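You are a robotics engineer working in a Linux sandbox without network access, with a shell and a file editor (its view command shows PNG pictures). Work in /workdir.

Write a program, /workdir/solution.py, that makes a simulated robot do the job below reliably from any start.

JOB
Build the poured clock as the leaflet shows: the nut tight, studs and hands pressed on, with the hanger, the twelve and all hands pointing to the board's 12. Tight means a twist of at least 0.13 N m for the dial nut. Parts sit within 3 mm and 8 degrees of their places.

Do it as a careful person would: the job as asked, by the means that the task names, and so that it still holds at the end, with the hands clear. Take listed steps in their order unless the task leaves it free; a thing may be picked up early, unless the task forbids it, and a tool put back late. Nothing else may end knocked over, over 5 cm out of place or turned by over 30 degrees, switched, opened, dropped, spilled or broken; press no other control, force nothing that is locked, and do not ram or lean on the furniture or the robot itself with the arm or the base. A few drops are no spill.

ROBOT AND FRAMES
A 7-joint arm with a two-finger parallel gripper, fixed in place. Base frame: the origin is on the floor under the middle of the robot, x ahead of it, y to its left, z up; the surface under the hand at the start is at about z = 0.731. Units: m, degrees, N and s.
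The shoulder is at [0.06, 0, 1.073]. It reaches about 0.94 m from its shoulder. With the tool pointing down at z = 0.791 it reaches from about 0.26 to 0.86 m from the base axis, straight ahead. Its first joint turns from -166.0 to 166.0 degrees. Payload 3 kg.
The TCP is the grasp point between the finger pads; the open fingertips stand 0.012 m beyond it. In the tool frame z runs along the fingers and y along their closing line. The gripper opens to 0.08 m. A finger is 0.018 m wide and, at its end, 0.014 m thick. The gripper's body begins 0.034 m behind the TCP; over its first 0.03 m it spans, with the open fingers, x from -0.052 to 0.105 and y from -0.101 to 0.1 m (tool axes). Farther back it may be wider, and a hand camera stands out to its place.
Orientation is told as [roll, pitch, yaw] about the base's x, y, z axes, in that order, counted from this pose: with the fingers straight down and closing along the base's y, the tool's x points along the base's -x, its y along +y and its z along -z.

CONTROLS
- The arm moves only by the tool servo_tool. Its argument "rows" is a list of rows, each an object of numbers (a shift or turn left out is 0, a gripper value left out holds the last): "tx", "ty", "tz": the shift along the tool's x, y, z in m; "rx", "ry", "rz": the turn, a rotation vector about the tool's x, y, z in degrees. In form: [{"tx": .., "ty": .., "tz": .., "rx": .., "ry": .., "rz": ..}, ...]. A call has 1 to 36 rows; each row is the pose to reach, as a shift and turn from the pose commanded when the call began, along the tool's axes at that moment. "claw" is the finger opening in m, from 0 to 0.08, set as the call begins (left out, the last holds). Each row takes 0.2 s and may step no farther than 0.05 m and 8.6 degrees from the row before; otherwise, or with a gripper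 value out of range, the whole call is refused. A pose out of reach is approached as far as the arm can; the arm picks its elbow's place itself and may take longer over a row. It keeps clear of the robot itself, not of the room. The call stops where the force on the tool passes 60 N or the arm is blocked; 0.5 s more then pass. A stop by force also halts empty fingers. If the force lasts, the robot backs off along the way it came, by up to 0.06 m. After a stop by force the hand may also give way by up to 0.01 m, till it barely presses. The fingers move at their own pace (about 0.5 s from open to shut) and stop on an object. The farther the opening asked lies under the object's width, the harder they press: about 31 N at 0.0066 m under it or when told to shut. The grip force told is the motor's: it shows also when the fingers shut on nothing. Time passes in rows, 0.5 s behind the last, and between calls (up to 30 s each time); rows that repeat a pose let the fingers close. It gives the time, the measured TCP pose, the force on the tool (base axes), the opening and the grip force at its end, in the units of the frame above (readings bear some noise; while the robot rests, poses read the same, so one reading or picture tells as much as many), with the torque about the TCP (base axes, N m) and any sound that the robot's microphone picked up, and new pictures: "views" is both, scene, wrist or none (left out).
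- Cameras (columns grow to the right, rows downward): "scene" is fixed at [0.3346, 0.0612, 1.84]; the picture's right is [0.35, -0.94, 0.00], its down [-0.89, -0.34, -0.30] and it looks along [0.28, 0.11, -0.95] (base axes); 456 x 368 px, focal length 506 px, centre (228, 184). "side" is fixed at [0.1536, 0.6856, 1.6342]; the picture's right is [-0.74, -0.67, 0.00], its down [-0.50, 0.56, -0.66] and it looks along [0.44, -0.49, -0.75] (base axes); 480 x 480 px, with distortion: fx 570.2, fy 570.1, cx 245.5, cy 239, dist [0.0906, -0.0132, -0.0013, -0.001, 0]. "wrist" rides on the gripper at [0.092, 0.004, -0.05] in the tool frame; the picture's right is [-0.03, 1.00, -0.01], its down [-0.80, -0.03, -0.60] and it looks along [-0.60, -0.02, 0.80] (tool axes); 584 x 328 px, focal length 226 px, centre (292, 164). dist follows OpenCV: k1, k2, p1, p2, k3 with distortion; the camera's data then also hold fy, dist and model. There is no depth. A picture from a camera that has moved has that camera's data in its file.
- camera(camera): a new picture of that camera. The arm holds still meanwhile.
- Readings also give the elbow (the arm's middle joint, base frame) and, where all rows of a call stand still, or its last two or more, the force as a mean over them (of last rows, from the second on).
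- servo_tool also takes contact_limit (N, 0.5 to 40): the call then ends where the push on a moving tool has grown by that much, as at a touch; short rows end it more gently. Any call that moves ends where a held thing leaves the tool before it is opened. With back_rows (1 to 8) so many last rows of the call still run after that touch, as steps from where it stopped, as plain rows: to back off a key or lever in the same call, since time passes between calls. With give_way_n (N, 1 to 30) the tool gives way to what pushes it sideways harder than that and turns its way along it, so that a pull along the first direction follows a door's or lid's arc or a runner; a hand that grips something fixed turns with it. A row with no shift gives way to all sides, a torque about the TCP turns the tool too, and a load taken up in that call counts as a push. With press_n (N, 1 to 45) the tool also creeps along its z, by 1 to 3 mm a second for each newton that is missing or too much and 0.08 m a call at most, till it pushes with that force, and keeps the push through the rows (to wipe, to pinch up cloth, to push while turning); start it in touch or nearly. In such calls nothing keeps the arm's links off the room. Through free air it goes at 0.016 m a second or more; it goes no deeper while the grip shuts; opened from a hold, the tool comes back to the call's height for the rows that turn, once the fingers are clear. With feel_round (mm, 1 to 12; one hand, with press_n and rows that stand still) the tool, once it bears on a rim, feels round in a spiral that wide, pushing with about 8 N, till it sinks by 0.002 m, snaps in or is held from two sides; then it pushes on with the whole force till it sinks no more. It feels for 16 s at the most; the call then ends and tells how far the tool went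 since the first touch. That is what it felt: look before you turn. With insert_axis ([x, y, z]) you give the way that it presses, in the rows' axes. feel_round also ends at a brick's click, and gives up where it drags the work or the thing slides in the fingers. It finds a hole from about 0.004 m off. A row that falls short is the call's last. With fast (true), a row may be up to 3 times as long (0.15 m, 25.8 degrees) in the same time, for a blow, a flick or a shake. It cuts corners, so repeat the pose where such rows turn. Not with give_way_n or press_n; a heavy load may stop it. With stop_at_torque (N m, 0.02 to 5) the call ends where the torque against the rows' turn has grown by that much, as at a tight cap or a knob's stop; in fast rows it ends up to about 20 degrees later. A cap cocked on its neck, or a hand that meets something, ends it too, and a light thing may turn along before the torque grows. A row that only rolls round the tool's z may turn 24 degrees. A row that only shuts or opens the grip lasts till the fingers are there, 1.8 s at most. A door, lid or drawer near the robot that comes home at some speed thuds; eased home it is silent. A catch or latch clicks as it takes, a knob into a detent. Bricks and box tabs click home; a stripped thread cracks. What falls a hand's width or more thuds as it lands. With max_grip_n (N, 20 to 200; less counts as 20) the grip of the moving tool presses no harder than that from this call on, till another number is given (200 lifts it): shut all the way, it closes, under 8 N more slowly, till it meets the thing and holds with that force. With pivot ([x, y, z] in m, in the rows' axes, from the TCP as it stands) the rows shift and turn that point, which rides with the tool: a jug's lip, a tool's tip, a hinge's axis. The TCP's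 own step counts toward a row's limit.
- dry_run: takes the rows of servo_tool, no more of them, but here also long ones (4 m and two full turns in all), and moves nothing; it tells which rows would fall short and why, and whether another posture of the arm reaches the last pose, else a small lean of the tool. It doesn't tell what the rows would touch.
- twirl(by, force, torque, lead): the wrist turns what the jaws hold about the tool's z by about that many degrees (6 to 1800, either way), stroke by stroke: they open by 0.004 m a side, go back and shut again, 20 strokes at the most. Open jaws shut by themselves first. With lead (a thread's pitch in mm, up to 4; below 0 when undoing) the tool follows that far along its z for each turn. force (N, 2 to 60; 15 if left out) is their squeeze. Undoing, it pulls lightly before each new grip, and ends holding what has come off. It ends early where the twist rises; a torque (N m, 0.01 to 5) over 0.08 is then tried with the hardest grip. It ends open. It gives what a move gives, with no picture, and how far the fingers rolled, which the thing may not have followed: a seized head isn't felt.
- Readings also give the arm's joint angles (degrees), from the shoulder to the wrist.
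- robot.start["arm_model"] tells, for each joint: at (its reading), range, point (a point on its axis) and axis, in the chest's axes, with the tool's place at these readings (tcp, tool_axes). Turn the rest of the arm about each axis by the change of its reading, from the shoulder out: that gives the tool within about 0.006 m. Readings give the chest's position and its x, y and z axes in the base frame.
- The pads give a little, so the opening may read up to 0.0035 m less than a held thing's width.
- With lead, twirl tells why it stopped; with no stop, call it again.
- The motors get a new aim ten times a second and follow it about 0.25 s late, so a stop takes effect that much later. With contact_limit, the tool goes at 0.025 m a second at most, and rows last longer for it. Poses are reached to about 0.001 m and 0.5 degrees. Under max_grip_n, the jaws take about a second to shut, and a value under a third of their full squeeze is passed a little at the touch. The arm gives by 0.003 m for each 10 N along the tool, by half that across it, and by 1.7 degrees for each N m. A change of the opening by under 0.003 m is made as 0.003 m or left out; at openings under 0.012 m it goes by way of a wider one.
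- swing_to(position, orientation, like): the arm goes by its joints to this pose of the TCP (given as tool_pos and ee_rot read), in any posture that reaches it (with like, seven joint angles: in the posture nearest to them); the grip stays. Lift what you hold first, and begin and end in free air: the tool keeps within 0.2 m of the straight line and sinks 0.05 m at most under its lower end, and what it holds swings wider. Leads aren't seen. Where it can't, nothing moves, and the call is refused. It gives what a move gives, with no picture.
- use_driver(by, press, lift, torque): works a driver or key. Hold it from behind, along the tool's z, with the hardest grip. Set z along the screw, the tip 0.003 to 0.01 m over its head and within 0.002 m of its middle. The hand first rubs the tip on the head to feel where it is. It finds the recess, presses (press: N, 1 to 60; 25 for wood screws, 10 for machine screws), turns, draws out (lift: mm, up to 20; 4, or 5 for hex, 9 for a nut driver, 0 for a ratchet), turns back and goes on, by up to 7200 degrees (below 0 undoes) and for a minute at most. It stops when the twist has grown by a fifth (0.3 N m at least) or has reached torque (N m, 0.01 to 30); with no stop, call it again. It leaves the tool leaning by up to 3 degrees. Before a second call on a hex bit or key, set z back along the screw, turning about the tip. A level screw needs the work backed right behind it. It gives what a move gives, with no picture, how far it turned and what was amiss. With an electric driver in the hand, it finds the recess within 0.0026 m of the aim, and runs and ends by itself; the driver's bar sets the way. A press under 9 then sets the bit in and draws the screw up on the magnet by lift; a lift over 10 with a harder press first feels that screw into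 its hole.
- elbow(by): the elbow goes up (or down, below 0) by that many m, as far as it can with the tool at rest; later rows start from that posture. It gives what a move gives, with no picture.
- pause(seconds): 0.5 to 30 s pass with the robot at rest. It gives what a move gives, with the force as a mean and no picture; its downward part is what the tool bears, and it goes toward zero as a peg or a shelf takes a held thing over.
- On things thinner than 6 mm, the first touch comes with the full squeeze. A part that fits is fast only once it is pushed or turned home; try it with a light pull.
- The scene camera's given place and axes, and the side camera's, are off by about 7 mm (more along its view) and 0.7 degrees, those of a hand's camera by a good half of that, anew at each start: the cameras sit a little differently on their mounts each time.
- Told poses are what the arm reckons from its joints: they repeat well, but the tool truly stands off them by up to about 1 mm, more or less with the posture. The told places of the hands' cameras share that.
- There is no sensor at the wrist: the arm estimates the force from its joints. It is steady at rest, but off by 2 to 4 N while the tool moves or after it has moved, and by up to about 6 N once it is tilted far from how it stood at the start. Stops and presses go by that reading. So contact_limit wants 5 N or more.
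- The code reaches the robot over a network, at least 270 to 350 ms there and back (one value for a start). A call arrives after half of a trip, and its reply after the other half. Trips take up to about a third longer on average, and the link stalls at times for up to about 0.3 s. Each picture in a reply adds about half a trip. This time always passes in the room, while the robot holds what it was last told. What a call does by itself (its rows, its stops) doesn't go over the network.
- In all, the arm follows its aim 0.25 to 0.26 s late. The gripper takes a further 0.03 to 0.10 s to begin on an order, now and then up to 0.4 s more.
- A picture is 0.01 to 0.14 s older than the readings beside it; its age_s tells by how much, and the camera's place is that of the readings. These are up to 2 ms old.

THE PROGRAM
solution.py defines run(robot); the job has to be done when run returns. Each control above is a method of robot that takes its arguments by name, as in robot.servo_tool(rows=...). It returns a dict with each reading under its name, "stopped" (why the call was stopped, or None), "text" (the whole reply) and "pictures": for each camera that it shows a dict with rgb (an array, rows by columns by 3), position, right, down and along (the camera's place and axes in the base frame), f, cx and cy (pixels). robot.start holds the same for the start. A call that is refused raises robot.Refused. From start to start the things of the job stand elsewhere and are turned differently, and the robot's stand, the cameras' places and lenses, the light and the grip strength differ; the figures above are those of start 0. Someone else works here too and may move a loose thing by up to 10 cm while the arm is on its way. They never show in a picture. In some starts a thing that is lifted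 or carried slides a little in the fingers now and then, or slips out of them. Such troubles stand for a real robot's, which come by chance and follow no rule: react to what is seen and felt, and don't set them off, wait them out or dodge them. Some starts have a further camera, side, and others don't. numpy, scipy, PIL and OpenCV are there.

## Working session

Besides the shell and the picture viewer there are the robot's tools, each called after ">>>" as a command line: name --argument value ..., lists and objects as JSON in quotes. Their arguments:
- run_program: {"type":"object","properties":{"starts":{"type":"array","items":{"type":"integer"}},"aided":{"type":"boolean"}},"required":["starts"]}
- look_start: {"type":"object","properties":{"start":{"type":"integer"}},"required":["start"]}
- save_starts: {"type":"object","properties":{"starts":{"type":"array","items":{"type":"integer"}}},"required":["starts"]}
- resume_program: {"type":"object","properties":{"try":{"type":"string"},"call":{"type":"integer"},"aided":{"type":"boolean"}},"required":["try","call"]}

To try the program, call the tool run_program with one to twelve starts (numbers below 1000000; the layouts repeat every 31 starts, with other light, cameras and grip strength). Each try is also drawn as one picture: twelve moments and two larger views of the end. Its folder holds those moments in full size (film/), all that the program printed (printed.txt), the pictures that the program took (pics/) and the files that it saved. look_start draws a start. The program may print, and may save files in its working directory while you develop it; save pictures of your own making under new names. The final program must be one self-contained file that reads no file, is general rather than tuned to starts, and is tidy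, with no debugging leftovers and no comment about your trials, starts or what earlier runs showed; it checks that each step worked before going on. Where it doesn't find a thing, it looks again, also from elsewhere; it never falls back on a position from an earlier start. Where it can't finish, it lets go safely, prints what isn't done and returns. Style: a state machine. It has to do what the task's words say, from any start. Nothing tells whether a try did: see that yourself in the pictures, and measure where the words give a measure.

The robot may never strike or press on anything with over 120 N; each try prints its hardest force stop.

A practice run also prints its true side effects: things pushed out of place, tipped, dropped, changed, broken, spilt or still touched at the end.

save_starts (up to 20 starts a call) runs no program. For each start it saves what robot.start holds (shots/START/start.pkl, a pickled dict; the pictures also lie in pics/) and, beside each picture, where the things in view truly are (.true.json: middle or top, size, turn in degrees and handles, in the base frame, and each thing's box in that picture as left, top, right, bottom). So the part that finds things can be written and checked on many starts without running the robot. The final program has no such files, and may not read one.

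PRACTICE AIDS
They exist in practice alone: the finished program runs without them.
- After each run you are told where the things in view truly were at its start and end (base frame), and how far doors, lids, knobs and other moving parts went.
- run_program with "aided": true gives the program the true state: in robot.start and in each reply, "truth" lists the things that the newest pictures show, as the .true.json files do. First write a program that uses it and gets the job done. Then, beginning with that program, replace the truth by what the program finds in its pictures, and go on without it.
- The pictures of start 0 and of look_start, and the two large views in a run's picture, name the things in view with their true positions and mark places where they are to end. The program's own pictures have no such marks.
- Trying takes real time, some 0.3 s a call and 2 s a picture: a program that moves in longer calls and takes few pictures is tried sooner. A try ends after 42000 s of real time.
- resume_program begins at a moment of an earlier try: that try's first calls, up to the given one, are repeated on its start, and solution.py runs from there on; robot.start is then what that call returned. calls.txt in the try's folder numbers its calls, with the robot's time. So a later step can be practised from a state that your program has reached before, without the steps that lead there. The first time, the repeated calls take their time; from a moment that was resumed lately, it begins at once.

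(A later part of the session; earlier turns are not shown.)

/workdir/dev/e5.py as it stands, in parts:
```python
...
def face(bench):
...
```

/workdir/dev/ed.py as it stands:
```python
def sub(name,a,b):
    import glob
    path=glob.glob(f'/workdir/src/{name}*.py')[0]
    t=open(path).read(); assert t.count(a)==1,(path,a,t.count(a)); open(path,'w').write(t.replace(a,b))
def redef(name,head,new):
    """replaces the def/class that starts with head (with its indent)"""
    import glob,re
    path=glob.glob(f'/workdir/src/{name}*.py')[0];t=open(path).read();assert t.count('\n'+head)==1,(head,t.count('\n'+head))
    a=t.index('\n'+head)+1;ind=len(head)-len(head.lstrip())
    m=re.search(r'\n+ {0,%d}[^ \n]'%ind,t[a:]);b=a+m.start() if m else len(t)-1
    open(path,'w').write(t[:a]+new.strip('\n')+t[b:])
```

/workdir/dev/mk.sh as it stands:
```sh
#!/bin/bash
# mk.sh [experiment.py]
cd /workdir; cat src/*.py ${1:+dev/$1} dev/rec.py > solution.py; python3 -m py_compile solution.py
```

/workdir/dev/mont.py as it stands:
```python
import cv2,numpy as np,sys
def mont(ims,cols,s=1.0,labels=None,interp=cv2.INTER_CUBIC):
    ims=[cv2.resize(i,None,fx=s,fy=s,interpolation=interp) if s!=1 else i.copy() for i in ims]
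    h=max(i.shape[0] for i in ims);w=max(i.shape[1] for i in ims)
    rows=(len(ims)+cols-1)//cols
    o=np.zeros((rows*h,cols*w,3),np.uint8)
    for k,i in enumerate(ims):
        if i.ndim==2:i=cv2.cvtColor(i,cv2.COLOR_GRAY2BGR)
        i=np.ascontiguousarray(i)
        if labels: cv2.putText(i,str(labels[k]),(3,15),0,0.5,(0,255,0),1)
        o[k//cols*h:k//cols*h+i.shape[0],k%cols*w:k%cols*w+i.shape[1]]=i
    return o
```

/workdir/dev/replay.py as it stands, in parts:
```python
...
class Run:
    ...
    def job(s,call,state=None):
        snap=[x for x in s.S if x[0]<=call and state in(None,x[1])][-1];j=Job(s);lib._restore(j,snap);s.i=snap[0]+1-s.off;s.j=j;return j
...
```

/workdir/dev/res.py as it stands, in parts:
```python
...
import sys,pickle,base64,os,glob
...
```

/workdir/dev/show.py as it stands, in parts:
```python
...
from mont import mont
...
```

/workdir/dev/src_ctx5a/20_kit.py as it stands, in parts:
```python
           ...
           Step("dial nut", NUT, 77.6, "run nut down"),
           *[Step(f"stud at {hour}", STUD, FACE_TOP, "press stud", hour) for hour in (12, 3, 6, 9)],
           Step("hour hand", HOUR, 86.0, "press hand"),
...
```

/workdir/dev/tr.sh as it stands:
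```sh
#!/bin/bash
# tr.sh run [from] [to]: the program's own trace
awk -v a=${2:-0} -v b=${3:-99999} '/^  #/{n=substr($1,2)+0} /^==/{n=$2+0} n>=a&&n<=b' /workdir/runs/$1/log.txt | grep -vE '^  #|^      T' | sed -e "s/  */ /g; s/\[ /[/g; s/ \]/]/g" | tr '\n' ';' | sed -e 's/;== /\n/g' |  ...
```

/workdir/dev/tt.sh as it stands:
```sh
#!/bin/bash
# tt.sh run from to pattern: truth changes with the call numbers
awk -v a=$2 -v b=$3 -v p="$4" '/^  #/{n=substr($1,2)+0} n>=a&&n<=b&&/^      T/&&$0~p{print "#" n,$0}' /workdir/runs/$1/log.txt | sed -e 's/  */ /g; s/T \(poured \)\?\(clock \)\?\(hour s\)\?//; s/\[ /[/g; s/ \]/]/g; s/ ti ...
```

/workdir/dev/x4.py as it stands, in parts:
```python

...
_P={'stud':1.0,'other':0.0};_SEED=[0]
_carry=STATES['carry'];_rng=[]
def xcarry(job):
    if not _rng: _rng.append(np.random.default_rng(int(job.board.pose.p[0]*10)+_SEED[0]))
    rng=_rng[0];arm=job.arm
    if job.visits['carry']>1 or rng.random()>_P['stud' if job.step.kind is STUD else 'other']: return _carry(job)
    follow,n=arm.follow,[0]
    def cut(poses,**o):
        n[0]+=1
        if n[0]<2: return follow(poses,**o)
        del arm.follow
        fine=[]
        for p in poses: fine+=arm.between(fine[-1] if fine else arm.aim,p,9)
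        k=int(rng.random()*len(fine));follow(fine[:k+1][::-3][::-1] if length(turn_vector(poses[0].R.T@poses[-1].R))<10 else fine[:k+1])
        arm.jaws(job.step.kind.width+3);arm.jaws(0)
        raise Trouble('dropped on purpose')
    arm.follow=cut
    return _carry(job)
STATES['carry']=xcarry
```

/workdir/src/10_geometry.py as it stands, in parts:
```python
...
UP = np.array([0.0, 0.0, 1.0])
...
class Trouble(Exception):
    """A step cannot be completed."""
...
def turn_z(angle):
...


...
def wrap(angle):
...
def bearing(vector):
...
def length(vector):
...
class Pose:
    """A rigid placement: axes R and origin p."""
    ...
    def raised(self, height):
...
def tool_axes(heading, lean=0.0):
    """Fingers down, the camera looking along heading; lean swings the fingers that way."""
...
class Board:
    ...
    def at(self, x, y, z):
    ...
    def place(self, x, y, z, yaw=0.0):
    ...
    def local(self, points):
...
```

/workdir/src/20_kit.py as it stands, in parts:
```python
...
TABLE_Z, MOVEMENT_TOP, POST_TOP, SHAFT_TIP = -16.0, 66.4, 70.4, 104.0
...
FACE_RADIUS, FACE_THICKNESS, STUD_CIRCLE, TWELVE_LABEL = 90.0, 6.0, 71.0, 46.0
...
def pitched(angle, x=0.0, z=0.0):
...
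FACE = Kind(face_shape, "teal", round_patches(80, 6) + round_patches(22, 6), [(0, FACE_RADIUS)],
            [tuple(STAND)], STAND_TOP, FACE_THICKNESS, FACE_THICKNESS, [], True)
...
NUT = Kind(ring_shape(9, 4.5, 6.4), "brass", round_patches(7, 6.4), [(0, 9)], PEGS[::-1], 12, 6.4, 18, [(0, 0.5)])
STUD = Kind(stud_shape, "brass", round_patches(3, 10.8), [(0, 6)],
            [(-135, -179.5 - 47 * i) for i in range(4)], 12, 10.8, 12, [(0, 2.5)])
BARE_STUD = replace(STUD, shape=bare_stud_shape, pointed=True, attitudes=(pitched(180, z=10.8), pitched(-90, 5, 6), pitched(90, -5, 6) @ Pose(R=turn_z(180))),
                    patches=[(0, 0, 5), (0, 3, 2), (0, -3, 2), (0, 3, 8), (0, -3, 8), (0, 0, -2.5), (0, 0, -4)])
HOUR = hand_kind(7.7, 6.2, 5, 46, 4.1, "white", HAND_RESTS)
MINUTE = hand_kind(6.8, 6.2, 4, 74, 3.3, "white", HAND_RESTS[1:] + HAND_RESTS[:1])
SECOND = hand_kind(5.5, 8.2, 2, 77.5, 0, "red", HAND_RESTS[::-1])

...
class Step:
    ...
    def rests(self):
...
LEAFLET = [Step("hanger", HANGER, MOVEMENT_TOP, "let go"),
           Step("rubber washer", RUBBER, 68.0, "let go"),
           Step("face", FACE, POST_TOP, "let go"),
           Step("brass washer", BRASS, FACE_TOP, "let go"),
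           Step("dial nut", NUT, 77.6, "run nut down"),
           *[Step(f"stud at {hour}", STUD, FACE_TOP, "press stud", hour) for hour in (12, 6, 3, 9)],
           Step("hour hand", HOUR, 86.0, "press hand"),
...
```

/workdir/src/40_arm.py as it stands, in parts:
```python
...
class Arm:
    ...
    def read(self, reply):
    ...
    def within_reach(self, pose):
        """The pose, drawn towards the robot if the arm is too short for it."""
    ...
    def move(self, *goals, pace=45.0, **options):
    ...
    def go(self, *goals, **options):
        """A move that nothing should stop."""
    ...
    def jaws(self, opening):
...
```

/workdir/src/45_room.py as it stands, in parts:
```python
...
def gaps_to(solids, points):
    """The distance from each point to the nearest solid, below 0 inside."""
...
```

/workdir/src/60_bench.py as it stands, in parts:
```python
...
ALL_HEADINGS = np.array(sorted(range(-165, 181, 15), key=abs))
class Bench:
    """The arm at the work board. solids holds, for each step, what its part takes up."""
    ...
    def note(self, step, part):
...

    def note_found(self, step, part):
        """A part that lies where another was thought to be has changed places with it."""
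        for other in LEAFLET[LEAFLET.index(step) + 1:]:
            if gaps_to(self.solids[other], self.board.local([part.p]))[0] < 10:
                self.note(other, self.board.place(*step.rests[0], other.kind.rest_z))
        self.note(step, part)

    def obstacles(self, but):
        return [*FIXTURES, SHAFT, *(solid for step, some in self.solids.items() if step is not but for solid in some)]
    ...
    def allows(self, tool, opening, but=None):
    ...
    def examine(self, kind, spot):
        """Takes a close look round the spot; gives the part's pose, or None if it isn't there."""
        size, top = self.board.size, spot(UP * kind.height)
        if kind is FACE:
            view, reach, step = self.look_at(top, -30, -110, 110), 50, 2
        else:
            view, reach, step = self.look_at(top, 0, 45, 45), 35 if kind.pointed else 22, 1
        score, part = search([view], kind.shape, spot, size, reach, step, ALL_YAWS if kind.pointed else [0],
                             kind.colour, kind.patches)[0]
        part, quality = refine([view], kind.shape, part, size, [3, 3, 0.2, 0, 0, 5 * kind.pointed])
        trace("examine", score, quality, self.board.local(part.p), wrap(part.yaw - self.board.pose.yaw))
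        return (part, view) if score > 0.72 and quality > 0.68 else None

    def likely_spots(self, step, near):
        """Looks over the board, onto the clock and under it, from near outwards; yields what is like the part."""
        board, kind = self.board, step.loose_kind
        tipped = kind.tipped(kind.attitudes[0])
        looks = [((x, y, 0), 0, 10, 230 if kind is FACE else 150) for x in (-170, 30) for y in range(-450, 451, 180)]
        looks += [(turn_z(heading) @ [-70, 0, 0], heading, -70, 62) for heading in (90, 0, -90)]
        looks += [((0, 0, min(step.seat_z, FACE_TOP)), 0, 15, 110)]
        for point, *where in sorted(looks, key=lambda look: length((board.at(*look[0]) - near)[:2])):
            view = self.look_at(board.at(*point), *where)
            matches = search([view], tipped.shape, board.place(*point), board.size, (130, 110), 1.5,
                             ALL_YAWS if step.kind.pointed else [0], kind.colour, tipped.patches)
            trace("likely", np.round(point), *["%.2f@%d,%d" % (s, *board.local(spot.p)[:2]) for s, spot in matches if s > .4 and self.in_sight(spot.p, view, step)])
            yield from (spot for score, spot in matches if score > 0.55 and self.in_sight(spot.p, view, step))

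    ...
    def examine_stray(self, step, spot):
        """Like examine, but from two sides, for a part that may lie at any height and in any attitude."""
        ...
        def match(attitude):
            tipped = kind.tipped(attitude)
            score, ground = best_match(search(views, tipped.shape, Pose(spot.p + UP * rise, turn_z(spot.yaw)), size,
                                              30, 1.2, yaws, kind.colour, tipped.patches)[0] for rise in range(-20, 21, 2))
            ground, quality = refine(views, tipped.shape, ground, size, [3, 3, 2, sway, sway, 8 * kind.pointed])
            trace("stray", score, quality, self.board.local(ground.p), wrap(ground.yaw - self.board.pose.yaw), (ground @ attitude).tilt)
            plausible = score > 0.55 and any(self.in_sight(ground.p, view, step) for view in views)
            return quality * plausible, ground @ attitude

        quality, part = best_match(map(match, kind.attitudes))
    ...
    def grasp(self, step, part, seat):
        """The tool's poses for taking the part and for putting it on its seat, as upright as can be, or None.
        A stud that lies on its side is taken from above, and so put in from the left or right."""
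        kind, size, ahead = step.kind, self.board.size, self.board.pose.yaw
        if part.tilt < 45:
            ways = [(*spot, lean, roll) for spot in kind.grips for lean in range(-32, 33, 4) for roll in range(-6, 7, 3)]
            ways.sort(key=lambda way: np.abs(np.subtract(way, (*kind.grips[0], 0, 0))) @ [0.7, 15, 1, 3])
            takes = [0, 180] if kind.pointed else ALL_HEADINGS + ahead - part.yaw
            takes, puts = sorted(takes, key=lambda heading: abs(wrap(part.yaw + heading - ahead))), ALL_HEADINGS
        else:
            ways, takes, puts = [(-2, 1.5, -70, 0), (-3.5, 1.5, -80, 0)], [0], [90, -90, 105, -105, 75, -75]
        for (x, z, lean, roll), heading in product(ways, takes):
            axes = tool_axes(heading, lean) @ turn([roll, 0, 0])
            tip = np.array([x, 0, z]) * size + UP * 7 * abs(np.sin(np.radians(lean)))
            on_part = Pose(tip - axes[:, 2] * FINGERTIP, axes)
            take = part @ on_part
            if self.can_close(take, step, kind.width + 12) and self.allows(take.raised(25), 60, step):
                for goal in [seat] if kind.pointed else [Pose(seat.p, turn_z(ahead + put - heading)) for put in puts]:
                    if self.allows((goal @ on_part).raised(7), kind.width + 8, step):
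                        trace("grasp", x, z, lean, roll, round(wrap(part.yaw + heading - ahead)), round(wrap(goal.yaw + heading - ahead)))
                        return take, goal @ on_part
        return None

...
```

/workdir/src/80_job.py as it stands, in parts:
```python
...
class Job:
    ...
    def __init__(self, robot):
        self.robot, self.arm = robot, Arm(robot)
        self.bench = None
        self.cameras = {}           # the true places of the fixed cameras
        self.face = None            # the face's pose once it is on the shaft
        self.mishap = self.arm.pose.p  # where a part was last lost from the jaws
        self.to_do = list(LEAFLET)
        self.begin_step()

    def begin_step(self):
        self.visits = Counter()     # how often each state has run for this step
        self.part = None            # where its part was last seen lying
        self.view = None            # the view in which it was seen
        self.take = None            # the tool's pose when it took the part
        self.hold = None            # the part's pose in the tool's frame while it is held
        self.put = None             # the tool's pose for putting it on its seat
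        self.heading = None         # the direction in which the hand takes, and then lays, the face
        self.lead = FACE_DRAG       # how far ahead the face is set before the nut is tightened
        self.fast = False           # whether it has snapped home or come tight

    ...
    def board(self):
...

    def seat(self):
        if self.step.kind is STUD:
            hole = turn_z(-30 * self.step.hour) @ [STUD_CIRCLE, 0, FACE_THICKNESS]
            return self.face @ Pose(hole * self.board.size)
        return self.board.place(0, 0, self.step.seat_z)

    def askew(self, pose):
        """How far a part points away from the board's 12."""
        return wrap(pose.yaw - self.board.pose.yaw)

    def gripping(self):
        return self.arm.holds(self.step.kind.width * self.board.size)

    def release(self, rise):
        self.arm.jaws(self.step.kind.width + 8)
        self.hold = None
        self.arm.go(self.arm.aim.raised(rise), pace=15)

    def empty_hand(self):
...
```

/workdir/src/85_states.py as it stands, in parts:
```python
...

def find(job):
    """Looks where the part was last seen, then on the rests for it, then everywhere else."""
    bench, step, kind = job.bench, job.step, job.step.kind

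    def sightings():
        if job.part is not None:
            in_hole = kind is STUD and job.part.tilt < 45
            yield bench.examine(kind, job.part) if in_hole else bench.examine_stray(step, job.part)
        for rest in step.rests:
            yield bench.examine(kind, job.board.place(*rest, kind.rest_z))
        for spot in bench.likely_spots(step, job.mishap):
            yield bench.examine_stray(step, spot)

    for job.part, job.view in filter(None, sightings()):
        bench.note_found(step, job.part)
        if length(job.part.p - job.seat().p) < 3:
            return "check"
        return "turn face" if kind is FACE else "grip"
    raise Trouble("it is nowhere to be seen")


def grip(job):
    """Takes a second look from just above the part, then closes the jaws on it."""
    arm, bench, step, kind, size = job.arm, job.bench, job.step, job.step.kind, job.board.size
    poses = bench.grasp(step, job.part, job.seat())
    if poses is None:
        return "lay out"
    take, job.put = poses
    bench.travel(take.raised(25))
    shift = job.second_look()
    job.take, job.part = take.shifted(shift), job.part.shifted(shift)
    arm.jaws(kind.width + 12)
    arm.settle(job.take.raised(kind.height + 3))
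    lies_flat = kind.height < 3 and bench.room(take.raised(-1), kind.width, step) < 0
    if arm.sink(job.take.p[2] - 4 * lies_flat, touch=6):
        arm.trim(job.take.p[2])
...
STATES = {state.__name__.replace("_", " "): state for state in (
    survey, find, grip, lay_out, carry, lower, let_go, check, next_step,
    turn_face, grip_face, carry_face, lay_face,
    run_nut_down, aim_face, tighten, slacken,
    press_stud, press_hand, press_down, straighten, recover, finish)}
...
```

```bash
cd /workdir && bash dev/tr.sh 034_start8 0 290 600; bash dev/tt.sh 034_start8 230 290 stud
```

```text
== 223 dial nut : next step
223 stud at 12 : find; examine 1.09 0.94 [-135. -180.6 12.] 0.0
225 stud at 12 : grip; grasp 0 2.5 0 0 0 0; before grip 0.88 [0.1 0. 0.]; hold [0.4 -0.5 14.7] -1.41 33.0
235 stud at 12 : carry; TROUBLE carry dropped on purpose
239 stud at 12 : recover
242 stud at 12 : find; examine 1.06 0.91 [-134.6 -180.2 12.] -180.0
244 stud at 12 : grip; grasp 0 2.5 0 0 0 0; before grip 0.88 [0. 0. -0.]; hold [-0.4 -0.2 14.5] -1.41 33.2
254 stud at 12 : carry; in hand 0.85 0.26 -0.0
260 stud at 12 : lower; lowered [-0.3 0.2 1.4] 1.42 [0.1 0. 2.3] 
261 stud at 12 : press stud; p 0.0 [0. 0. 0.]; p -0.4 [0.4 0.4 1.9]; p -0.9 [0.1 0.6 4.7]; p -1.2 [-1.4 1.6 7.5]; p -1.3 [-3.9 0.4 10.8]; p -1.5 [-3.1 0.8 13.4]; p -1.7 [-5.6 0. 18.3]; p -2.3 [-4. -2.1 20.9]
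277 stud at 12 : check; sight 0.93 [1. -0.2] -0.08 0.93 [0.4 -0.2]; check 1.1 0.91 [-0. -0.1 0.4] -0.08
281 stud at 12 : next step
281 stud at 6 : find; examine 1.09 1.0 [-135. -274.3 12.] 0.0
283 stud at 6 : grip
283 stud at 6 : lay out; TROUBLE lay out it cannot be gripped where it lies
283 stud at 6 : recover
286 stud at 6 : find; examine 1.11 0.94 [-135.1 -274.2 12.] 0.0
288 stud at 6 : grip
288 stud at 6 : lay out; TROUBLE lay out it cannot be gripped where it lies
288 stud at 6 : recover;

#236 tud [-134.7 -179. 41.2] yaw -49;#237 tud [-135.4 -179.7 59.1] yaw -49;#256 tud [71.5 1.3 102.2] yaw -53 tilt 1;#258 tud [71.5 1.3 95.9] yaw -53;#259 tud [71.6 -0.2 93.8] yaw -53;#260 tud [71.6 -0.2 91.7] yaw -53;#261 tud [70.8 0.5 80.1] yaw -53;#271 tud [72.3 0.6 80.1] yaw -53 tilt 1;
```

```bash
cd /workdir/dev && cat > /tmp/e.py <<'E'
from ed import *
redef('60','    def note_found(','''
    def note_found(self, step, part):
        """A part that lies where another was thought to be has changed places with it."""
        for other in LEAFLET[LEAFLET.index(step) + 1:]:
            if gaps_to(self.solids[other], self.board.local([part.p]))[0] < 0:
                self.note(other, self.board.place(*self.solids[step][0][:2], other.kind.rest_z))
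        self.note(step, part)
''')
redef('85','def find(','''
def find(job):
    """Looks where the part was last seen, on the rests for it and everywhere else; the rests last if it fell."""
    bench, step, kind = job.bench, job.step, job.step.kind

    def last_seen():
        if job.part is not None:
            in_hole = kind is STUD and job.part.tilt < 45
            yield bench.examine(kind, job.part) if in_hole else bench.examine_stray(step, job.part)

    on_rests = (bench.examine(kind, job.board.place(*rest, kind.rest_z)) for rest in step.rests)
    elsewhere = (bench.examine_stray(step, spot) for spot in bench.likely_spots(step, job.mishap))
    searches = (last_seen(), elsewhere, on_rests) if job.mishap is not None else (last_seen(), on_rests, elsewhere)
    for job.part, job.view in (sighting for sightings in searches for sighting in sightings if sighting):
        bench.note_found(step, job.part)
        if length(job.part.p - job.seat().p) < 3:
            return "check"
        return "turn face" if kind is FACE else "grip"
    raise Trouble("it is nowhere to be seen")
''')
sub('80','''        self.mishap = self.arm.pose.p  # where a part was last lost from the jaws
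''','')
sub('80','''        self.put = None  ''','''        self.mishap = None          # where it last left the jaws, away from its seat
        self.put = None  ''')
sub('60','''        tipped = kind.tipped(kind.attitudes[0])
''','''        near = board.at(*step.rests[0], 0) if near is None else near
        tipped = kind.tipped(kind.attitudes[0])
''')
E
PYTHONPATH=. python3 /tmp/e.py
sed -i 's/k=int(rng.random()\*len(fine))/k=int((.2+.8*rng.random())*len(fine))/' x4.py
cat >> x4.py <<'E'
_ns=STATES['next step']
def xns(job):
    if job.step.kind is NUT:
        for s in LEAFLET[5:9]: job.bench.note(s,job.board.place(*s.rests[0],12))
    return _ns(job)
STATES['next step']=xns
E
EXP=x4.py python3 res.py 029_start8 223
```

```text
resume [223, 'next step']
```

>>> resume_program --try "029_start8" --call 223 --aided true

```text
start 8: the program ran to its end; ended at 582 s after 83 calls; force stops 0; side effects: none; picture: runs/035_start8/film.png
truly, at the start (base frame, m): clock hanger middle [0.695, 0.453, 0.764], turned -49.0 degrees; rubber washer middle [0.618, 0.384, 0.763], turned -49.0 degrees; poured clock face middle [0.924, 0.104, 0.801], turned -50.0 degrees; brass washer middle [0.579, 0.428, 0.762], turned -28.0 degrees; dial nut middle [0.564, 0.336, 0.761], turned 141.0 degrees; hour stud middle [0.748, 0.069, 0.76], turned -98.0 degrees; hour stud middle [0.778, 0.036, 0.76], turned -83.0 degrees; hour stud middle [0.807, 0.002, 0.76], turned 117.0 degrees; hour stud middle [0.837, -0.032, 0.76], turned -126.0 degrees; hour hand middle [0.482, 0.412, 0.762], turned -60.0 degrees; minute hand middle [0.583, 0.503, 0.762], turned 121.0 degrees; second hand middle [0.491, 0.514, 0.764], turned -49.0 degrees; clock movement middle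 [0.732, 0.283, 0.819], turned -49.0 degrees
truly, at the end (base frame, m): poured clock face middle [0.732, 0.283, 0.815], turned -49.0 degrees; dial nut middle [0.732, 0.283, 0.823], turned 27.0 degrees; hour stud middle [0.69, 0.1, 0.752], turned -97.0 degrees; hour stud middle [0.778, 0.036, 0.76], turned -83.0 degrees; hour stud middle [0.807, 0.002, 0.76], turned 117.0 degrees; hour stud middle [0.837, -0.032, 0.76], turned -126.0 degrees; hour hand middle [0.482, 0.412, 0.762], turned -60.0 degrees; minute hand middle [0.583, 0.503, 0.762], turned 121.0 degrees; second hand middle [0.491, 0.514, 0.764], turned -49.0 degrees; clock movement middle [0.732, 0.283, 0.819], turned -50.0 degrees; clock work board middle [0.718, 0.27, 0.772], turned -49.0 degrees
dial nut: done
stud at 12, carry: dropped on purpose
stud at 12, grip: it is no longer where it was
stud at 12, grip: it is no longer where it was
stud at 12, grip: it is no longer where it was
stud at 12, grip: it is no longer where it was
Not done: stud at 12, stud at 6, stud at 3, stud at 9, hour hand, minute hand, second hand
```

```bash
cd /workdir && bash dev/tr.sh 035_start8 235 300 600; bash dev/tt.sh 035_start8 230 300 stud; cd dev; python3 show.py 035_start8 243-258 cols=2 s=1
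```

```text
 TROUBLE carry dropped on purpose
238 stud at 12 : recover
241 stud at 12 : find; examine 1.14 0.76 [-126.4 -173.4 12.] -180.0
243 stud at 12 : grip; grasp 0 2.5 0 0 0 0; before grip 0.32 [0. -0.1 0.]; TROUBLE grip it is no longer where it was
245 stud at 12 : recover
248 stud at 12 : find; examine 1.13 0.71 [-126.7 -173.9 12.1] -180.0
250 stud at 12 : grip; grasp 0 2.5 0 0 0 0; before grip 0.29 [0.1 -0.1 0.]; TROUBLE grip it is no longer where it was
252 stud at 12 : recover
255 stud at 12 : find; examine 1.14 0.76 [-126.5 -173.9 12.1] -180.0
257 stud at 12 : grip; grasp 0 2.5 0 0 0 0; before grip 0.35 [0.1 -0.1 0.]; TROUBLE grip it is no longer where it was
259 stud at 12 : recover
262 stud at 12 : find; examine 1.14 0.76 [-126.6 -174. 12.1] -180.0
264 stud at 12 : grip; grasp 0 2.5 0 0 0 0; before grip 0.35 [-0. -0. 0.]; TROUBLE grip it is no longer where it was
266 stud at 12 : recover
269 stud at 12 : find; examine 1.13 0.68 [-126.4 -174. 12.1] -180.0; likely [-170 -90 0] 0.98@-117,-181 0.54@-127,-176 0.42@-143,-167; stray 1.06 0.81 [-128.9 -174. 15.6] 0.0 180.0; stray 0.79 0.6 [-128.9 -173.9 15.6] 135.82 90.0; stray 0.76 0.49 [-128.6 -173.3 15.7] 159.44 90.0
279 stud at 12 : grip
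279 stud at 12 : lay out; clearing -48 45 30
288 stud at 12 : find; stray 0.94 0.41 [-155.5 -112.3 1.8] -129.46 180.0; stray 0.57 0.46 [-157.2 -110.4 -1.4] -49.9 90.0; stray 0.79 0.77 [-156. -111.8 1.2] -104.24 90.0
293 stud at 12 : grip
293 stud at 12 : lay out; clearing 0 0 60;

#235 tud [-134.7 -179. 41.2] yaw -50;#236 tud [-128.4 -173.3 132.7] yaw -50;#237 tud [-128.4 -173.3 20.1] yaw -50;#284 tud [-117.2 -162.1 37.] yaw -50;#285 tud [-156.9 -105.2 26.4] yaw -28 tilt 68;#286 tud [-157.5 -106. 6.5] yaw -29 tilt 68;#287 tud [-155.9 -108.8 6.5] yaw -104 tilt 90;#297 tud [-156.6 -109.6 7.5] yaw -89 tilt 79;#298 tud [-155.9 -108.8 32.8] yaw -89 tilt 79;#299 tud [-161.5 -113.7 27.5] yaw -29 tilt 79;#300 tud [-160. -113.6 6.5] yaw -29 tilt 79;
```

View /workdir/v/a.png

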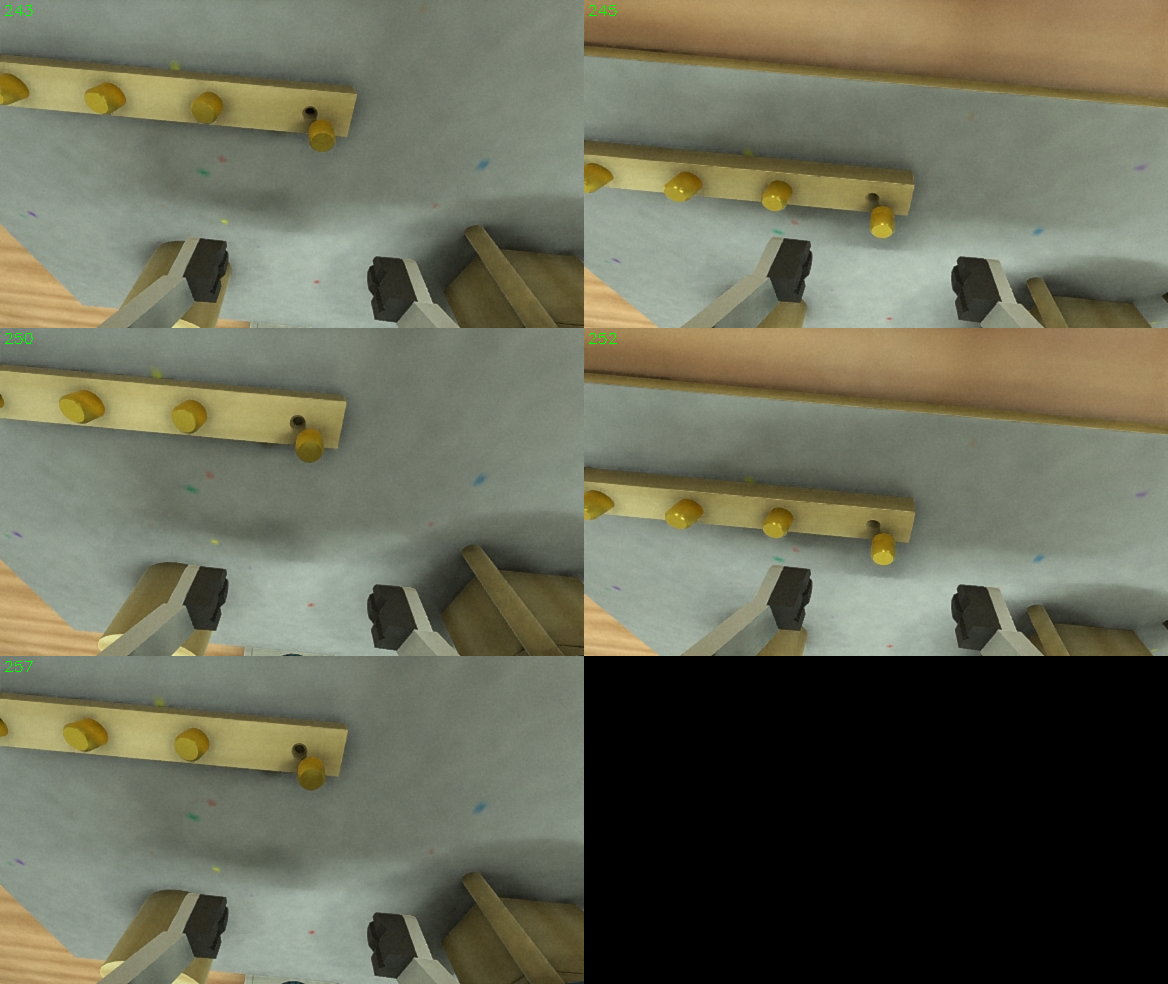

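```bash
cd /workdir/dev && cat lib.py; cat t12.py | head -30
```

```text
import glob,sys,pickle,time
from mont import mont
for _f in sorted(glob.glob('/workdir/src/*.py')): exec(compile(open(_f).read(),_f,'exec'))
np.set_printoptions(suppress=True,precision=2,linewidth=200)
def draw(v,E,s=3,box=None,c=None):
    im=cv2.resize(np.ascontiguousarray(v.rgb[:,:,::-1]).clip(0,255).astype(np.uint8),None,fx=s,fy=s,interpolation=cv2.INTER_CUBIC)
    P0=v.project(E[:,:3]);P=(P0+.5)*s-.5;ok=sample(v.open,P0)>.99
    for p,k in zip(P,ok): cv2.circle(im,(int(round(p[0])),int(round(p[1]))),1 if s>1 else 0,(0,255,0) if k else (255,0,255),-1)
    if box:
        P=P[P[:,0]>-1000]
        c=((P.min(0)+P.max(0))/2 if c is None else (v.project(c)+.5)*s).astype(int); x0=int(np.clip(c[0]-box*s//2,0,im.shape[1]-box*s));y0=int(np.clip(c[1]-box*s//2,0,im.shape[0]-box*s)); im=im[y0:y0+box*s,x0:x0+box*s]
    return im
from replay import *
import lib,collections
res=collections.defaultdict(list);names={HANGER:'hanger',RUBBER:'rubber',BRASS:'brass',NUT:'nut',STUD:'stud',HOUR:'hour',MINUTE:'minute',SECOND:'second'}
for r in sys.argv[1:]:
    R=Run(r)
    for s in R.S:
        if s[1]!='grip': continue
        j=R.job(s[0],'grip');k=j.step.kind;v=R.view(s[0]);j.bench.look_at=lambda *a:v
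        if k is STUD and j.step.hour!=12: continue
        for o in ([HOUR,MINUTE,SECOND] if k in(HOUR,MINUTE,SECOND) else [RUBBER,BRASS,NUT,STUD,HANGER]):
            lib.trace=lambda *a:res[names[o],names[k]].append(a[1:3])
            x,y,_=j.board.local(j.part.p);j.bench.examine(o,j.board.place(x,y,o.rest_z))
for k,v in sorted(res.items()):
    v=np.array(v);print('seek %-6s on %-6s'%k,'score %.2f-%.2f q %.2f-%.2f'%(v[:,0].min(),v[:,0].max(),v[:,1].min(),v[:,1].max()),'accepted',((v[:,0]>.72)&(v[:,1]>.55)).sum(),len(v))
```

```bash
cd /workdir/dev && cat > t15.py <<'E'
from replay import *
import lib
seen=set()
for d in sorted(glob.glob('/workdir/runs/02[5-9]_*')):
    n=d.split('start')[-1]
    if n in seen: continue
    try:
        R=Run(d.split('/')[-1]);j=R.job(R.S[0][0])
    except Exception as e: continue
    seen.add(n);b=j.board;j.bench=Bench(j.arm,b);j.face=b.place(0,0,POST_TOP)
    for s in LEAFLET[:9]:
        j.to_do=[s];j.bench.note(s,j.seat())
    out=[]
    for s in LEAFLET[5:9]:
        j.to_do=[s];seat=j.seat();ok=[]
        for x,z,lean in[(-2,1.5,-70),(0,4,42),(0,5,60)]:
            axes=tool_axes(0,lean);tip=np.array([x,0,z])*b.size+UP*7*abs(np.sin(np.radians(lean)))*(lean<0);on=Pose(tip-axes[:,2]*12,axes)
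            hs=[h for h in range(0,360,15) if j.bench.allows((Pose(seat.p,turn_z(b.pose.yaw-30*s.hour+h+180*(lean>0)))@on).raised(7),20,s)]
            ok.append(len(hs))
        out.append(f'{s.hour}:{ok}')
    print(n,round(length(b.pose.p[:2])),round(wrap(b.pose.yaw-bearing(b.pose.p))),*out)
E
OMP_NUM_THREADS=1 python3 t15.py
```

```text
0 752 12 12:[0, 2, 0] 6:[4, 13, 11] 3:[2, 7, 5] 9:[5, 8, 5]
1 700 15 12:[0, 4, 2] 6:[4, 13, 11] 3:[4, 8, 6] 9:[7, 10, 5]
2 764 24 12:[0, 2, 0] 6:[4, 13, 9] 3:[2, 5, 3] 9:[6, 10, 6]
4 782 25 12:[0, 2, 0] 6:[4, 13, 9] 3:[2, 5, 3] 9:[6, 9, 4]
6 829 13 12:[0, 0, 0] 6:[4, 13, 9] 3:[1, 5, 3] 9:[4, 7, 3]
7 692 13 12:[0, 5, 2] 6:[4, 13, 11] 3:[4, 9, 6] 9:[7, 11, 6]
10 817 11 12:[0, 0, 0] 6:[4, 13, 11] 3:[1, 6, 4] 9:[4, 7, 4]
12 755 -4 12:[0, 1, 0] 6:[6, 13, 9] 3:[2, 8, 6] 9:[3, 7, 4]
23 747 23 12:[0, 2, 0] 6:[5, 13, 11] 3:[2, 6, 4] 9:[5, 9, 5]
26 777 14 12:[0, 1, 0] 6:[4, 13, 9] 3:[2, 6, 4] 9:[5, 9, 4]
11 739 21 12:[0, 1, 0] 6:[4, 13, 9] 3:[2, 6, 4] 9:[5, 9, 6]
13 817 11 12:[0, 0, 0] 6:[5, 13, 11] 3:[1, 6, 4] 9:[4, 7, 5]
14 761 11 12:[0, 1, 0] 6:[5, 13, 9] 3:[2, 7, 4] 9:[4, 8, 6]
16 744 18 12:[0, 1, 0] 6:[4, 13, 11] 3:[1, 6, 5] 9:[5, 9, 6]
17 795 25 12:[0, 1, 0] 6:[4, 13, 9] 3:[1, 5, 3] 9:[5, 9, 4]
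19 792 14 12:[0, 1, 0] 6:[4, 13, 11] 3:[1, 6, 5] 9:[5, 8, 6]
20 797 13 12:[0, 1, 0] 6:[4, 13, 11] 3:[1, 6, 5] 9:[4, 8, 6]
21 730 16 12:[0, 4, 0] 6:[4, 13, 9] 3:[3, 7, 4] 9:[6, 9, 4]
22 729 13 12:[0, 3, 0] 6:[4, 13, 9] 3:[2, 8, 5] 9:[5, 8, 6]
24 785 15 12:[0, 1, 0] 6:[4, 13, 9] 3:[1, 6, 4] 9:[5, 9, 4]
8 785 20 12:[0, 1, 0] 6:[5, 13, 11] 3:[2, 6, 4] 9:[5, 9, 5]
```

```bash
cd /workdir/dev && cat > /tmp/e.py <<'E'
from ed import *
sub('20','''BARE_STUD = replace(STUD, shape=bare_stud_shape, pointed=True, attitudes=(pitched(180, z=10.8), pitched(-90, 5, 6), pitched(90, -5, 6) @ Pose(R=turn_z(180))),
                    patches=[(0, 0, 5), (0, 3, 2), (0, -3, 2), (0, 3, 8), (0, -3, 8), (0, 0, -2.5), (0, 0, -4)])
''','''BARE_STUD = replace(STUD, shape=bare_stud_shape, pointed=True,
                    patches=[(0, 0, 5), (0, 3, 2), (0, -3, 2), (0, 3, 8), (0, -3, 8), (0, 0, -2.5), (0, 0, -4)],
                    attitudes=(pitched(180, z=10.8), pitched(0, z=5), pitched(-90, 5, 6),
                               pitched(90, -5, 6) @ Pose(R=turn_z(180))))
''')
sub('20','(12, 6, 3, 9)','(12, 3, 6, 9)')
sub('60','''            return quality * plausible, ground @ attitude
''','''            afloat = abs(gaps_to(self.obstacles(step), self.board.local([ground.p]))[0]) * (kind is BARE_STUD)
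            return quality * plausible - 0.05 * max(afloat - 1.5, 0), ground @ attitude
''')
sub('60','''        A stud that lies on its side is taken from above, and so put in from the left or right."""''','''        A stud that lies on its side is taken from above, and so put in from beside the face."""''')
sub('60','''            takes, puts = sorted(takes, key=lambda heading: abs(wrap(part.yaw + heading - ahead))), ALL_HEADINGS
        else:
            ways, takes, puts = [(-2, 1.5, -70, 0), (-3.5, 1.5, -80, 0)], [0], [90, -90, 105, -105, 75, -75]
''','''            takes, puts = sorted(takes, key=lambda heading: abs(wrap(part.yaw + heading - ahead))), ALL_HEADINGS
        else:
            ways, takes = [(-2, 1.5, -70, 0), (-3.5, 1.5, -80, 0)], [0]
            puts = ALL_HEADINGS + bearing(self.board.local(seat.p))
''')
sub('80','''    def seat(self):
        if self.step.kind is STUD:
            hole = turn_z(-30 * self.step.hour) @ [STUD_CIRCLE, 0, FACE_THICKNESS]
            return self.face @ Pose(hole * self.board.size)
        return self.board.place(0, 0, self.step.seat_z)
''','''    def seat(self):
        if self.step.kind is STUD:
            hole = turn_z(-30 * self.step.hour) @ [STUD_CIRCLE, 0, FACE_THICKNESS]
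            return self.face @ Pose(hole * self.board.size)
        return self.board.place(0, 0, self.step.seat_z)

    def plan_grasp(self):
        """The poses for taking and putting the part, or None. Studs are alike, so any free hole will do."""
        solids = self.bench.solids
        for index, other in enumerate(self.to_do):
            if other.kind is self.step.kind:
                solids[self.step], solids[other] = solids[other], solids[self.step]
                self.to_do[0], self.to_do[index] = other, self.step
                poses = self.bench.grasp(other, self.part, self.seat())
                if poses:
                    return poses
        return None
''')
sub('85','''    arm, bench, step, kind, size = job.arm, job.bench, job.step, job.step.kind, job.board.size
    poses = bench.grasp(step, job.part, job.seat())
    if poses is None:
        return "lay out"
''','''    poses = job.plan_grasp()
    if poses is None:
        return "lay out"
    arm, bench, step, kind, size = job.arm, job.bench, job.step, job.step.kind, job.board.size
''')
sub('85','''        if job.part is not None:
            in_hole = kind is STUD and job.part.tilt < 45
            yield bench.examine(kind, job.part) if in_hole else bench.examine_stray(step, job.part)
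''','''        was = job.part
        if was is not None and kind is STUD and was.tilt < 45:
            sighting = bench.examine(kind, was)
            yield sighting if sighting and length(sighting[0].p - was.p) < 2 else None
        if was is not None:
            yield bench.examine_stray(step, was)
''')
E
PYTHONPATH=. python3 /tmp/e.py; EXP=x4.py python3 res.py 029_start8 223
```

```text
resume [223, 'next step']
```

>>> resume_program --try "029_start8" --call 223 --aided true

```text
start 8: the program crashed; ended at 1038 s after 356 calls; force stops 0; side effects: none; picture: runs/036_start8/film.png
truly, at the start (base frame, m): clock hanger middle [0.695, 0.453, 0.764], turned -49.0 degrees; rubber washer middle [0.618, 0.384, 0.763], turned -49.0 degrees; poured clock face middle [0.924, 0.104, 0.801], turned -50.0 degrees; brass washer middle [0.579, 0.428, 0.762], turned -28.0 degrees; dial nut middle [0.564, 0.336, 0.761], turned 141.0 degrees; hour stud middle [0.748, 0.069, 0.76], turned -98.0 degrees; hour stud middle [0.778, 0.036, 0.76], turned -83.0 degrees; hour stud middle [0.807, 0.002, 0.76], turned 117.0 degrees; hour stud middle [0.837, -0.032, 0.76], turned -126.0 degrees; hour hand middle [0.482, 0.412, 0.762], turned -60.0 degrees; minute hand middle [0.583, 0.503, 0.762], turned 121.0 degrees; second hand middle [0.491, 0.514, 0.764], turned -49.0 degrees; clock movement middle [0.732, 0.283, 0.819], turned -49.0 degrees
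truly, at the end (base frame, m): poured clock face middle [0.732, 0.284, 0.815], turned -48.0 degrees; dial nut middle [0.732, 0.283, 0.823], turned 27.0 degrees; hour stud middle [0.783, 0.329, 0.821], turned -101.0 degrees; hour stud middle [0.777, 0.233, 0.821], turned -84.0 degrees; hour stud middle [0.682, 0.239, 0.821], turned 118.0 degrees; hour stud middle [0.688, 0.334, 0.821], turned -111.0 degrees; hour hand middle [0.742, 0.292, 0.831], turned -49.0 degrees; minute hand middle [0.752, 0.301, 0.837], turned -48.0 degrees; second hand middle [0.753, 0.303, 0.845], turned -48.0 degrees; clock movement middle [0.732, 0.283, 0.819], turned -49.0 degrees; clock work board middle [0.718, 0.27, 0.772], turned -49.0 degrees; clock leaflet middle [0.913, 0.441, 0.864], turned -49.0 degrees
dial nut: done
stud at 12, carry: a move was stopped in row 3: the held thing left the tool; the commanded pose is now the measured one
stud at 12, recover: dropped on purpose
stud at 12: done
stud at 3, carry: dropped on purpose
stud at 3: done
stud at 6, carry: dropped on purpose
stud at 6: done
stud at 9, carry: dropped on purpose
stud at 9: done
hour hand: done
minute hand: done
second hand: done
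The clock is built.
Traceback (most recent call last):
  File "solution.py", line 1800, in run
    finally: _pk.dump((_LOG,_SNAP,_OFF[0]),open('log.pkl','wb')); _TXT.close()
             ~~~~~~~~^^^^^^^^^^^^^^^^^^^^^^^^^^^^^^^^^^^^^^^^^^^
AttributeError: Can't get local object 'xcarry.<locals>.cut'
```

```bash
cd /workdir && bash dev/tr.sh 036_start8 235 900 500 | grep -v "next step\|recover$" | sed -e 's/; p [-0-9.]* \[[^]]*\]//g'
```

```text
 TROUBLE carry a move was stopped in row 3: the held thing left the tool; the commanded pose is now the measured one
235 stud at 12 : recover; TROUBLE recover dropped on purpose
241 stud at 12 : find; examine 1.09 0.94 [-135.2 -180.3 12.1] -180.0
243 stud at 12 : grip; grasp 0 2.5 0 0 0 0; before grip 0.85 [0. 0. -0.]; hold [0.6 -0.1 14.6] -1.01 33.1
251 stud at 12 : carry; in hand 0.85 -0.18 0.0
257 stud at 12 : lower; lowered [0.2 -0.2 0.8] 0.77 [0.3 1.1 4.1] 
258 stud at 12 : press stud
274 stud at 12 : check; sight 0.92 [1. -0.2] 0.06 0.87 [0.3 -0.1]; check 1.1 0.88 [0. 0.2 0.1] 0.06
278 stud at 3 : find; examine 1.09 0.97 [-134.9 -227.2 12.] 0.0
280 stud at 3 : grip; grasp 0 2.5 0 0 0 0; before grip 0.88 [0.1 -0.1 0.]; hold [-0.2 0.3 13.8] -1.01 32.6
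288 stud at 3 : carry; TROUBLE carry dropped on purpose
295 stud at 3 : find; examine 0.54 0.21 [-141.1 -228.6 12.] -180.0; stray 0.56 0.26 [-134.7 -225.6 -2.5] -120.0 180.0; stray 0.61 0.25 [-135. -226.4 -6.4] -120.0 0.0; stray 0.42 0.24 [-140. -229.4 6.3] -90.65 90.0; stray 0.42 0.28 [-140. -223.1 6.4] -90.25 90.0; likely [-0. -70. 0.]; likely [30 -90 0]; likely [0. 0. 76.] 0.85@-4,-80 0.55@-37,107 0.46@41,-6 0.43@-69,0 0.41@132,-17; stray 0.99 0.73 [-5.2 -76.8 79.6] -0.0 180.0; stray 1.01 0.93 [-5.3 -76.8 75.9] 0.0 0.0; stray 0.69 0.57 [-5.1 -76.5
315 stud at 3 : grip; grasp 0 2.5 0 0 0 0; before grip 0.91 [0.1 -0. 0.1]; hold [0.1 -0. 14.4] -1.01 32.8
323 stud at 3 : carry; in hand 1.0 -0.07 0.0
329 stud at 3 : lower; lowered [0.5 0.4 1.4] 1.35 [0.4 1. 2.5] 
330 stud at 3 : press stud
344 stud at 3 : check; sight 0.91 [0.3 -0.2] 0.33 0.88 [-0.4 -0.2]; check 0.97 0.82 [0. -0.1 0.1] 0.33
348 stud at 6 : find; examine 1.11 0.94 [-134.7 -274.2 12.] 0.0
350 stud at 6 : grip; grasp 0 2.5 0 0 0 0; before grip 0.88 [0. 0. -0.1]; hold [0.2 0.3 13.8] -1.01 32.7
359 stud at 6 : carry; TROUBLE carry dropped on purpose
366 stud at 6 : find; examine 1.1 0.76 [-128.7 -254.6 12.] -180.0; stray 0.98 0.76 [-131.4 -255.7 16.3] -75.0 180.0; stray 1.01 1.0 [-131.4 -255.7 12.5] -75.0 0.0; stray 0.54 0.53 [-131. -254.5 15.9] -19.29 90.0; stray 0.61 0.65 [-130.9 -255.5 15.6] -157.9 90.0
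374 stud at 6 : grip; grasp 0 2.5 0 0 0 0; before grip 0.88 [-0. -0.1 -0.1]; hold [0.1 -0.1 13.6] -1.01 33.0
382 stud at 6 : carry; in hand 1.0 0.34 0.0
388 stud at 6 : lower; lowered [0.2 0.2 1.6] 1.61 [-0.6 0.2 6.] 
389 stud at 6 : press stud
401 stud at 6 : check; sight 0.87 [0.5 -0.2] 0.05 0.88 [-0.1 -0.2]; check 0.95 0.76 [-0.8 0. -0.5] 0.05
405 stud at 9 : find; examine 1.08 1.0 [-134.4 -321.2 12.] 0.0
407 stud at 9 : grip; grasp 0 2.5 0 0 0 0; before grip 0.85 [-0.1 0.1 -0.1]; hold [-0.9 -0.3 14.5] -1.01 33.5
416 stud at 9 : carry; TROUBLE carry dropped on purpose
423 stud at 9 : find; examine 0.36 0.29 [-142.3 -319.9 11.9] -180.0; stray 0.52 0.33 [-133.7 -322.5 -2.3] -120.0 180.0; stray 0.56 0.28 [-134.4 -320.8 -6.3] -120.0 0.0; stray 0.37 0.29 [-131.4 -333.8 5.3] 179.3 90.0; stray 0.4 0.31 [-137.4 -333.8 6.4] 179.71 90.0; likely [0. 0. 76.] 1.01@-14,28 0.52@-39,107 0.45@41,-6; stray 1.02 0.67 [-16.1 27.9 79.8] -0.0 180.0; stray 1.04 0.87 [-15.9 27.8 76.1] -0.0 0.0; stray 0.65 0.58 [-15.7 27.3 79.7] 24.08 90.0; stray 0.68 0.51 [-16.4 28. 79.8] 61.02 90.0
438 stud at 9 : grip; grasp 0 2.5 0 0 -15 0; before grip 0.79 [0.1 0. -0.1]; hold [-0.7 0.3 14.] -1.41 33.2
446 stud at 9 : carry; in hand 1.0 0.04 -0.0
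452 stud at 9 : lower; lowered [-0.1 0.6 1.3] 1.27 [0. 0.7 1.9] 
453 stud at 9 : press stud
466 stud at 9 : check; sight 0.84 [0.7 0.7] 0.39 0.88 [-0.1 0.6]; check 1.11 0.91 [-0.1 -0.1 0.2] 0.39
470 hour hand : find; examine 1.07 0.93 [-121.5 277.9 14.1] -11.43
472 hour hand : grip; grasp 0 1.5 0 0 -11 0; before grip 0.99 [-0. 0.1 -0.1]; hold [0.1 -0.1 13.2] -0.74 32.5
480 hour hand : carry; in hand 0.91 0.93 1.19
486 hour hand : lower; lowered [-0.3 -0.2 1.2] 1.21 [1.3 0.7 1.4] 
487 hour hand : press hand
496 hour hand : let go
498 hour hand : check; sight 0.85 [0.9 0.2] 0.45 0.94 [0.5 0.2]; check 0.96 0.91 [-0.1 -0.1 0.] -0.05
502 minute hand : find; examine 0.63 0.44 [7.5 282. 14.1] -10.3; examine 0.28 0.34 [-60.2 351.6 14.1] 0.03; examine 0.07 0.15 [-136.5 288.5 14.1] 176.84; likely [30 270 0] 1.00@71,273 0.75@83,269 0.68@17,281 0.60@59,273 0.57@26,279 0.55@7,282 0.51@-18,288; stray 1.03 0.87 [61.7 272.1 14.3] 169.67 1.28; stray 0.96 0.88 [61.7 272.1 14.2] 169.61 1.56; stray 0.91 0.84 [61.7 272.1 14.3] 169.69 1.31; stray 0.79 0.87 [61.7 272.1 14.2] 169.42 1.86; stray 0.73 0.79 [61.1 272.2 14.2] 167.11 7.47
515 minute hand : grip; grasp 0 1.5 0 0 -10 -180; before grip 0.99 [0.3 0.1 -0.2]; hold [0.4 -0.1 13.6] -0.73 32.9
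525 minute hand : carry; in hand 0.89 -0.61 0.72
532 minute hand : lower; lowered [-0.1 0.1 1.3] 1.34 [0.3 -0.1 0.8] 
533 minute hand : press hand
542 minute hand : let go
544 minute hand : check; sight 0.79 [0.7 -0.] 0.54 0.54 [0.8 0.2]; check 1.05 0.93 [-0.3 -0.6 0.6] 0.73
549 second hand : find; examine 1.07 1.0 [-61.6 349.4 14.1] -0.02
551 second hand : grip; grasp 0 1.5 0 0 0 0; before grip 0.97 [0.1 0. 0.2]; hold [-0. 0.5 13.4] -0.96 33.1
559 second hand : carry; in hand 0.91 0.86 0.73
565 second hand : lower; lowered [-0.2 -0.7 1.9] 1.93 [0.1 0.1 0.4] 
566 second hand : press hand
572 second hand : let go
574 second hand : check; sight 0.8 [0.1 -0.] 0.48 0.29 [0.1 -0.]; check 1.09 0.98 [-0.4 -0.4 0.3] 0.68
578 - : finish;
```

```bash
cd /workdir/dev && cat > /tmp/e.py <<'E'
from ed import *
sub('60','35 if kind.pointed else 22, 1','(58, 35) if kind.pointed else 22, 1')
E
PYTHONPATH=. python3 /tmp/e.py
python3 - <<'E'
t=open('x4.py').read()
t=t.replace("""        arm.jaws(job.step.kind.width+3)""","""        if job.step.kind is STUD:
            arm.go(arm.aim.raised(max(0,job.board.at(0,0,150)[2]-arm.aim.p[2])))
            arm.move(arm.within_reach(Pose(arm.aim.p,tool_axes(job.board.pose.yaw+rng.uniform(-60,150),-rng.uniform(15,30)))))
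        arm.jaws(job.step.kind.width+3)""")
t=t.replace("""    arm.follow=cut
    return _carry(job)""","""    arm.follow=cut
    try: return _carry(job)
    finally: vars(arm).pop('follow',None)""")
t=t.replace("""    return _ns(job)""","""    if job.step.kind is STUD and job.to_do[1].kind is HOUR and not _P['other']: return None
    return _ns(job)""")
open('x4.py','w').write(t)
E
cat > ts.sh <<'E'
#!/bin/bash
# ts.sh run from to width: short trace
bash /workdir/dev/tr.sh $1 $2 $3 3000 | grep -v "next step\|recover$\|let go$" | python3 -c "
import sys,re
for l in sys.stdin:
    parts=l.rstrip().split('; ');out=[];best=None
    for p in parts+['']:
        if p.startswith('stray'):
            if best is None or float(p.split()[2])>float(best.split()[2]): best=p
            continue
        if best: out.append(best);best=None
        if p and not re.match(r'p |hold|sight|likely \[[^]]*\]$',p): out.append(p)
    if len(out)>1: print('; '.join(out)[:${4:-400}])
"
E
EXP=x4.py python3 res.py 029_start8 223
```

```text
resume [223, 'next step']
```

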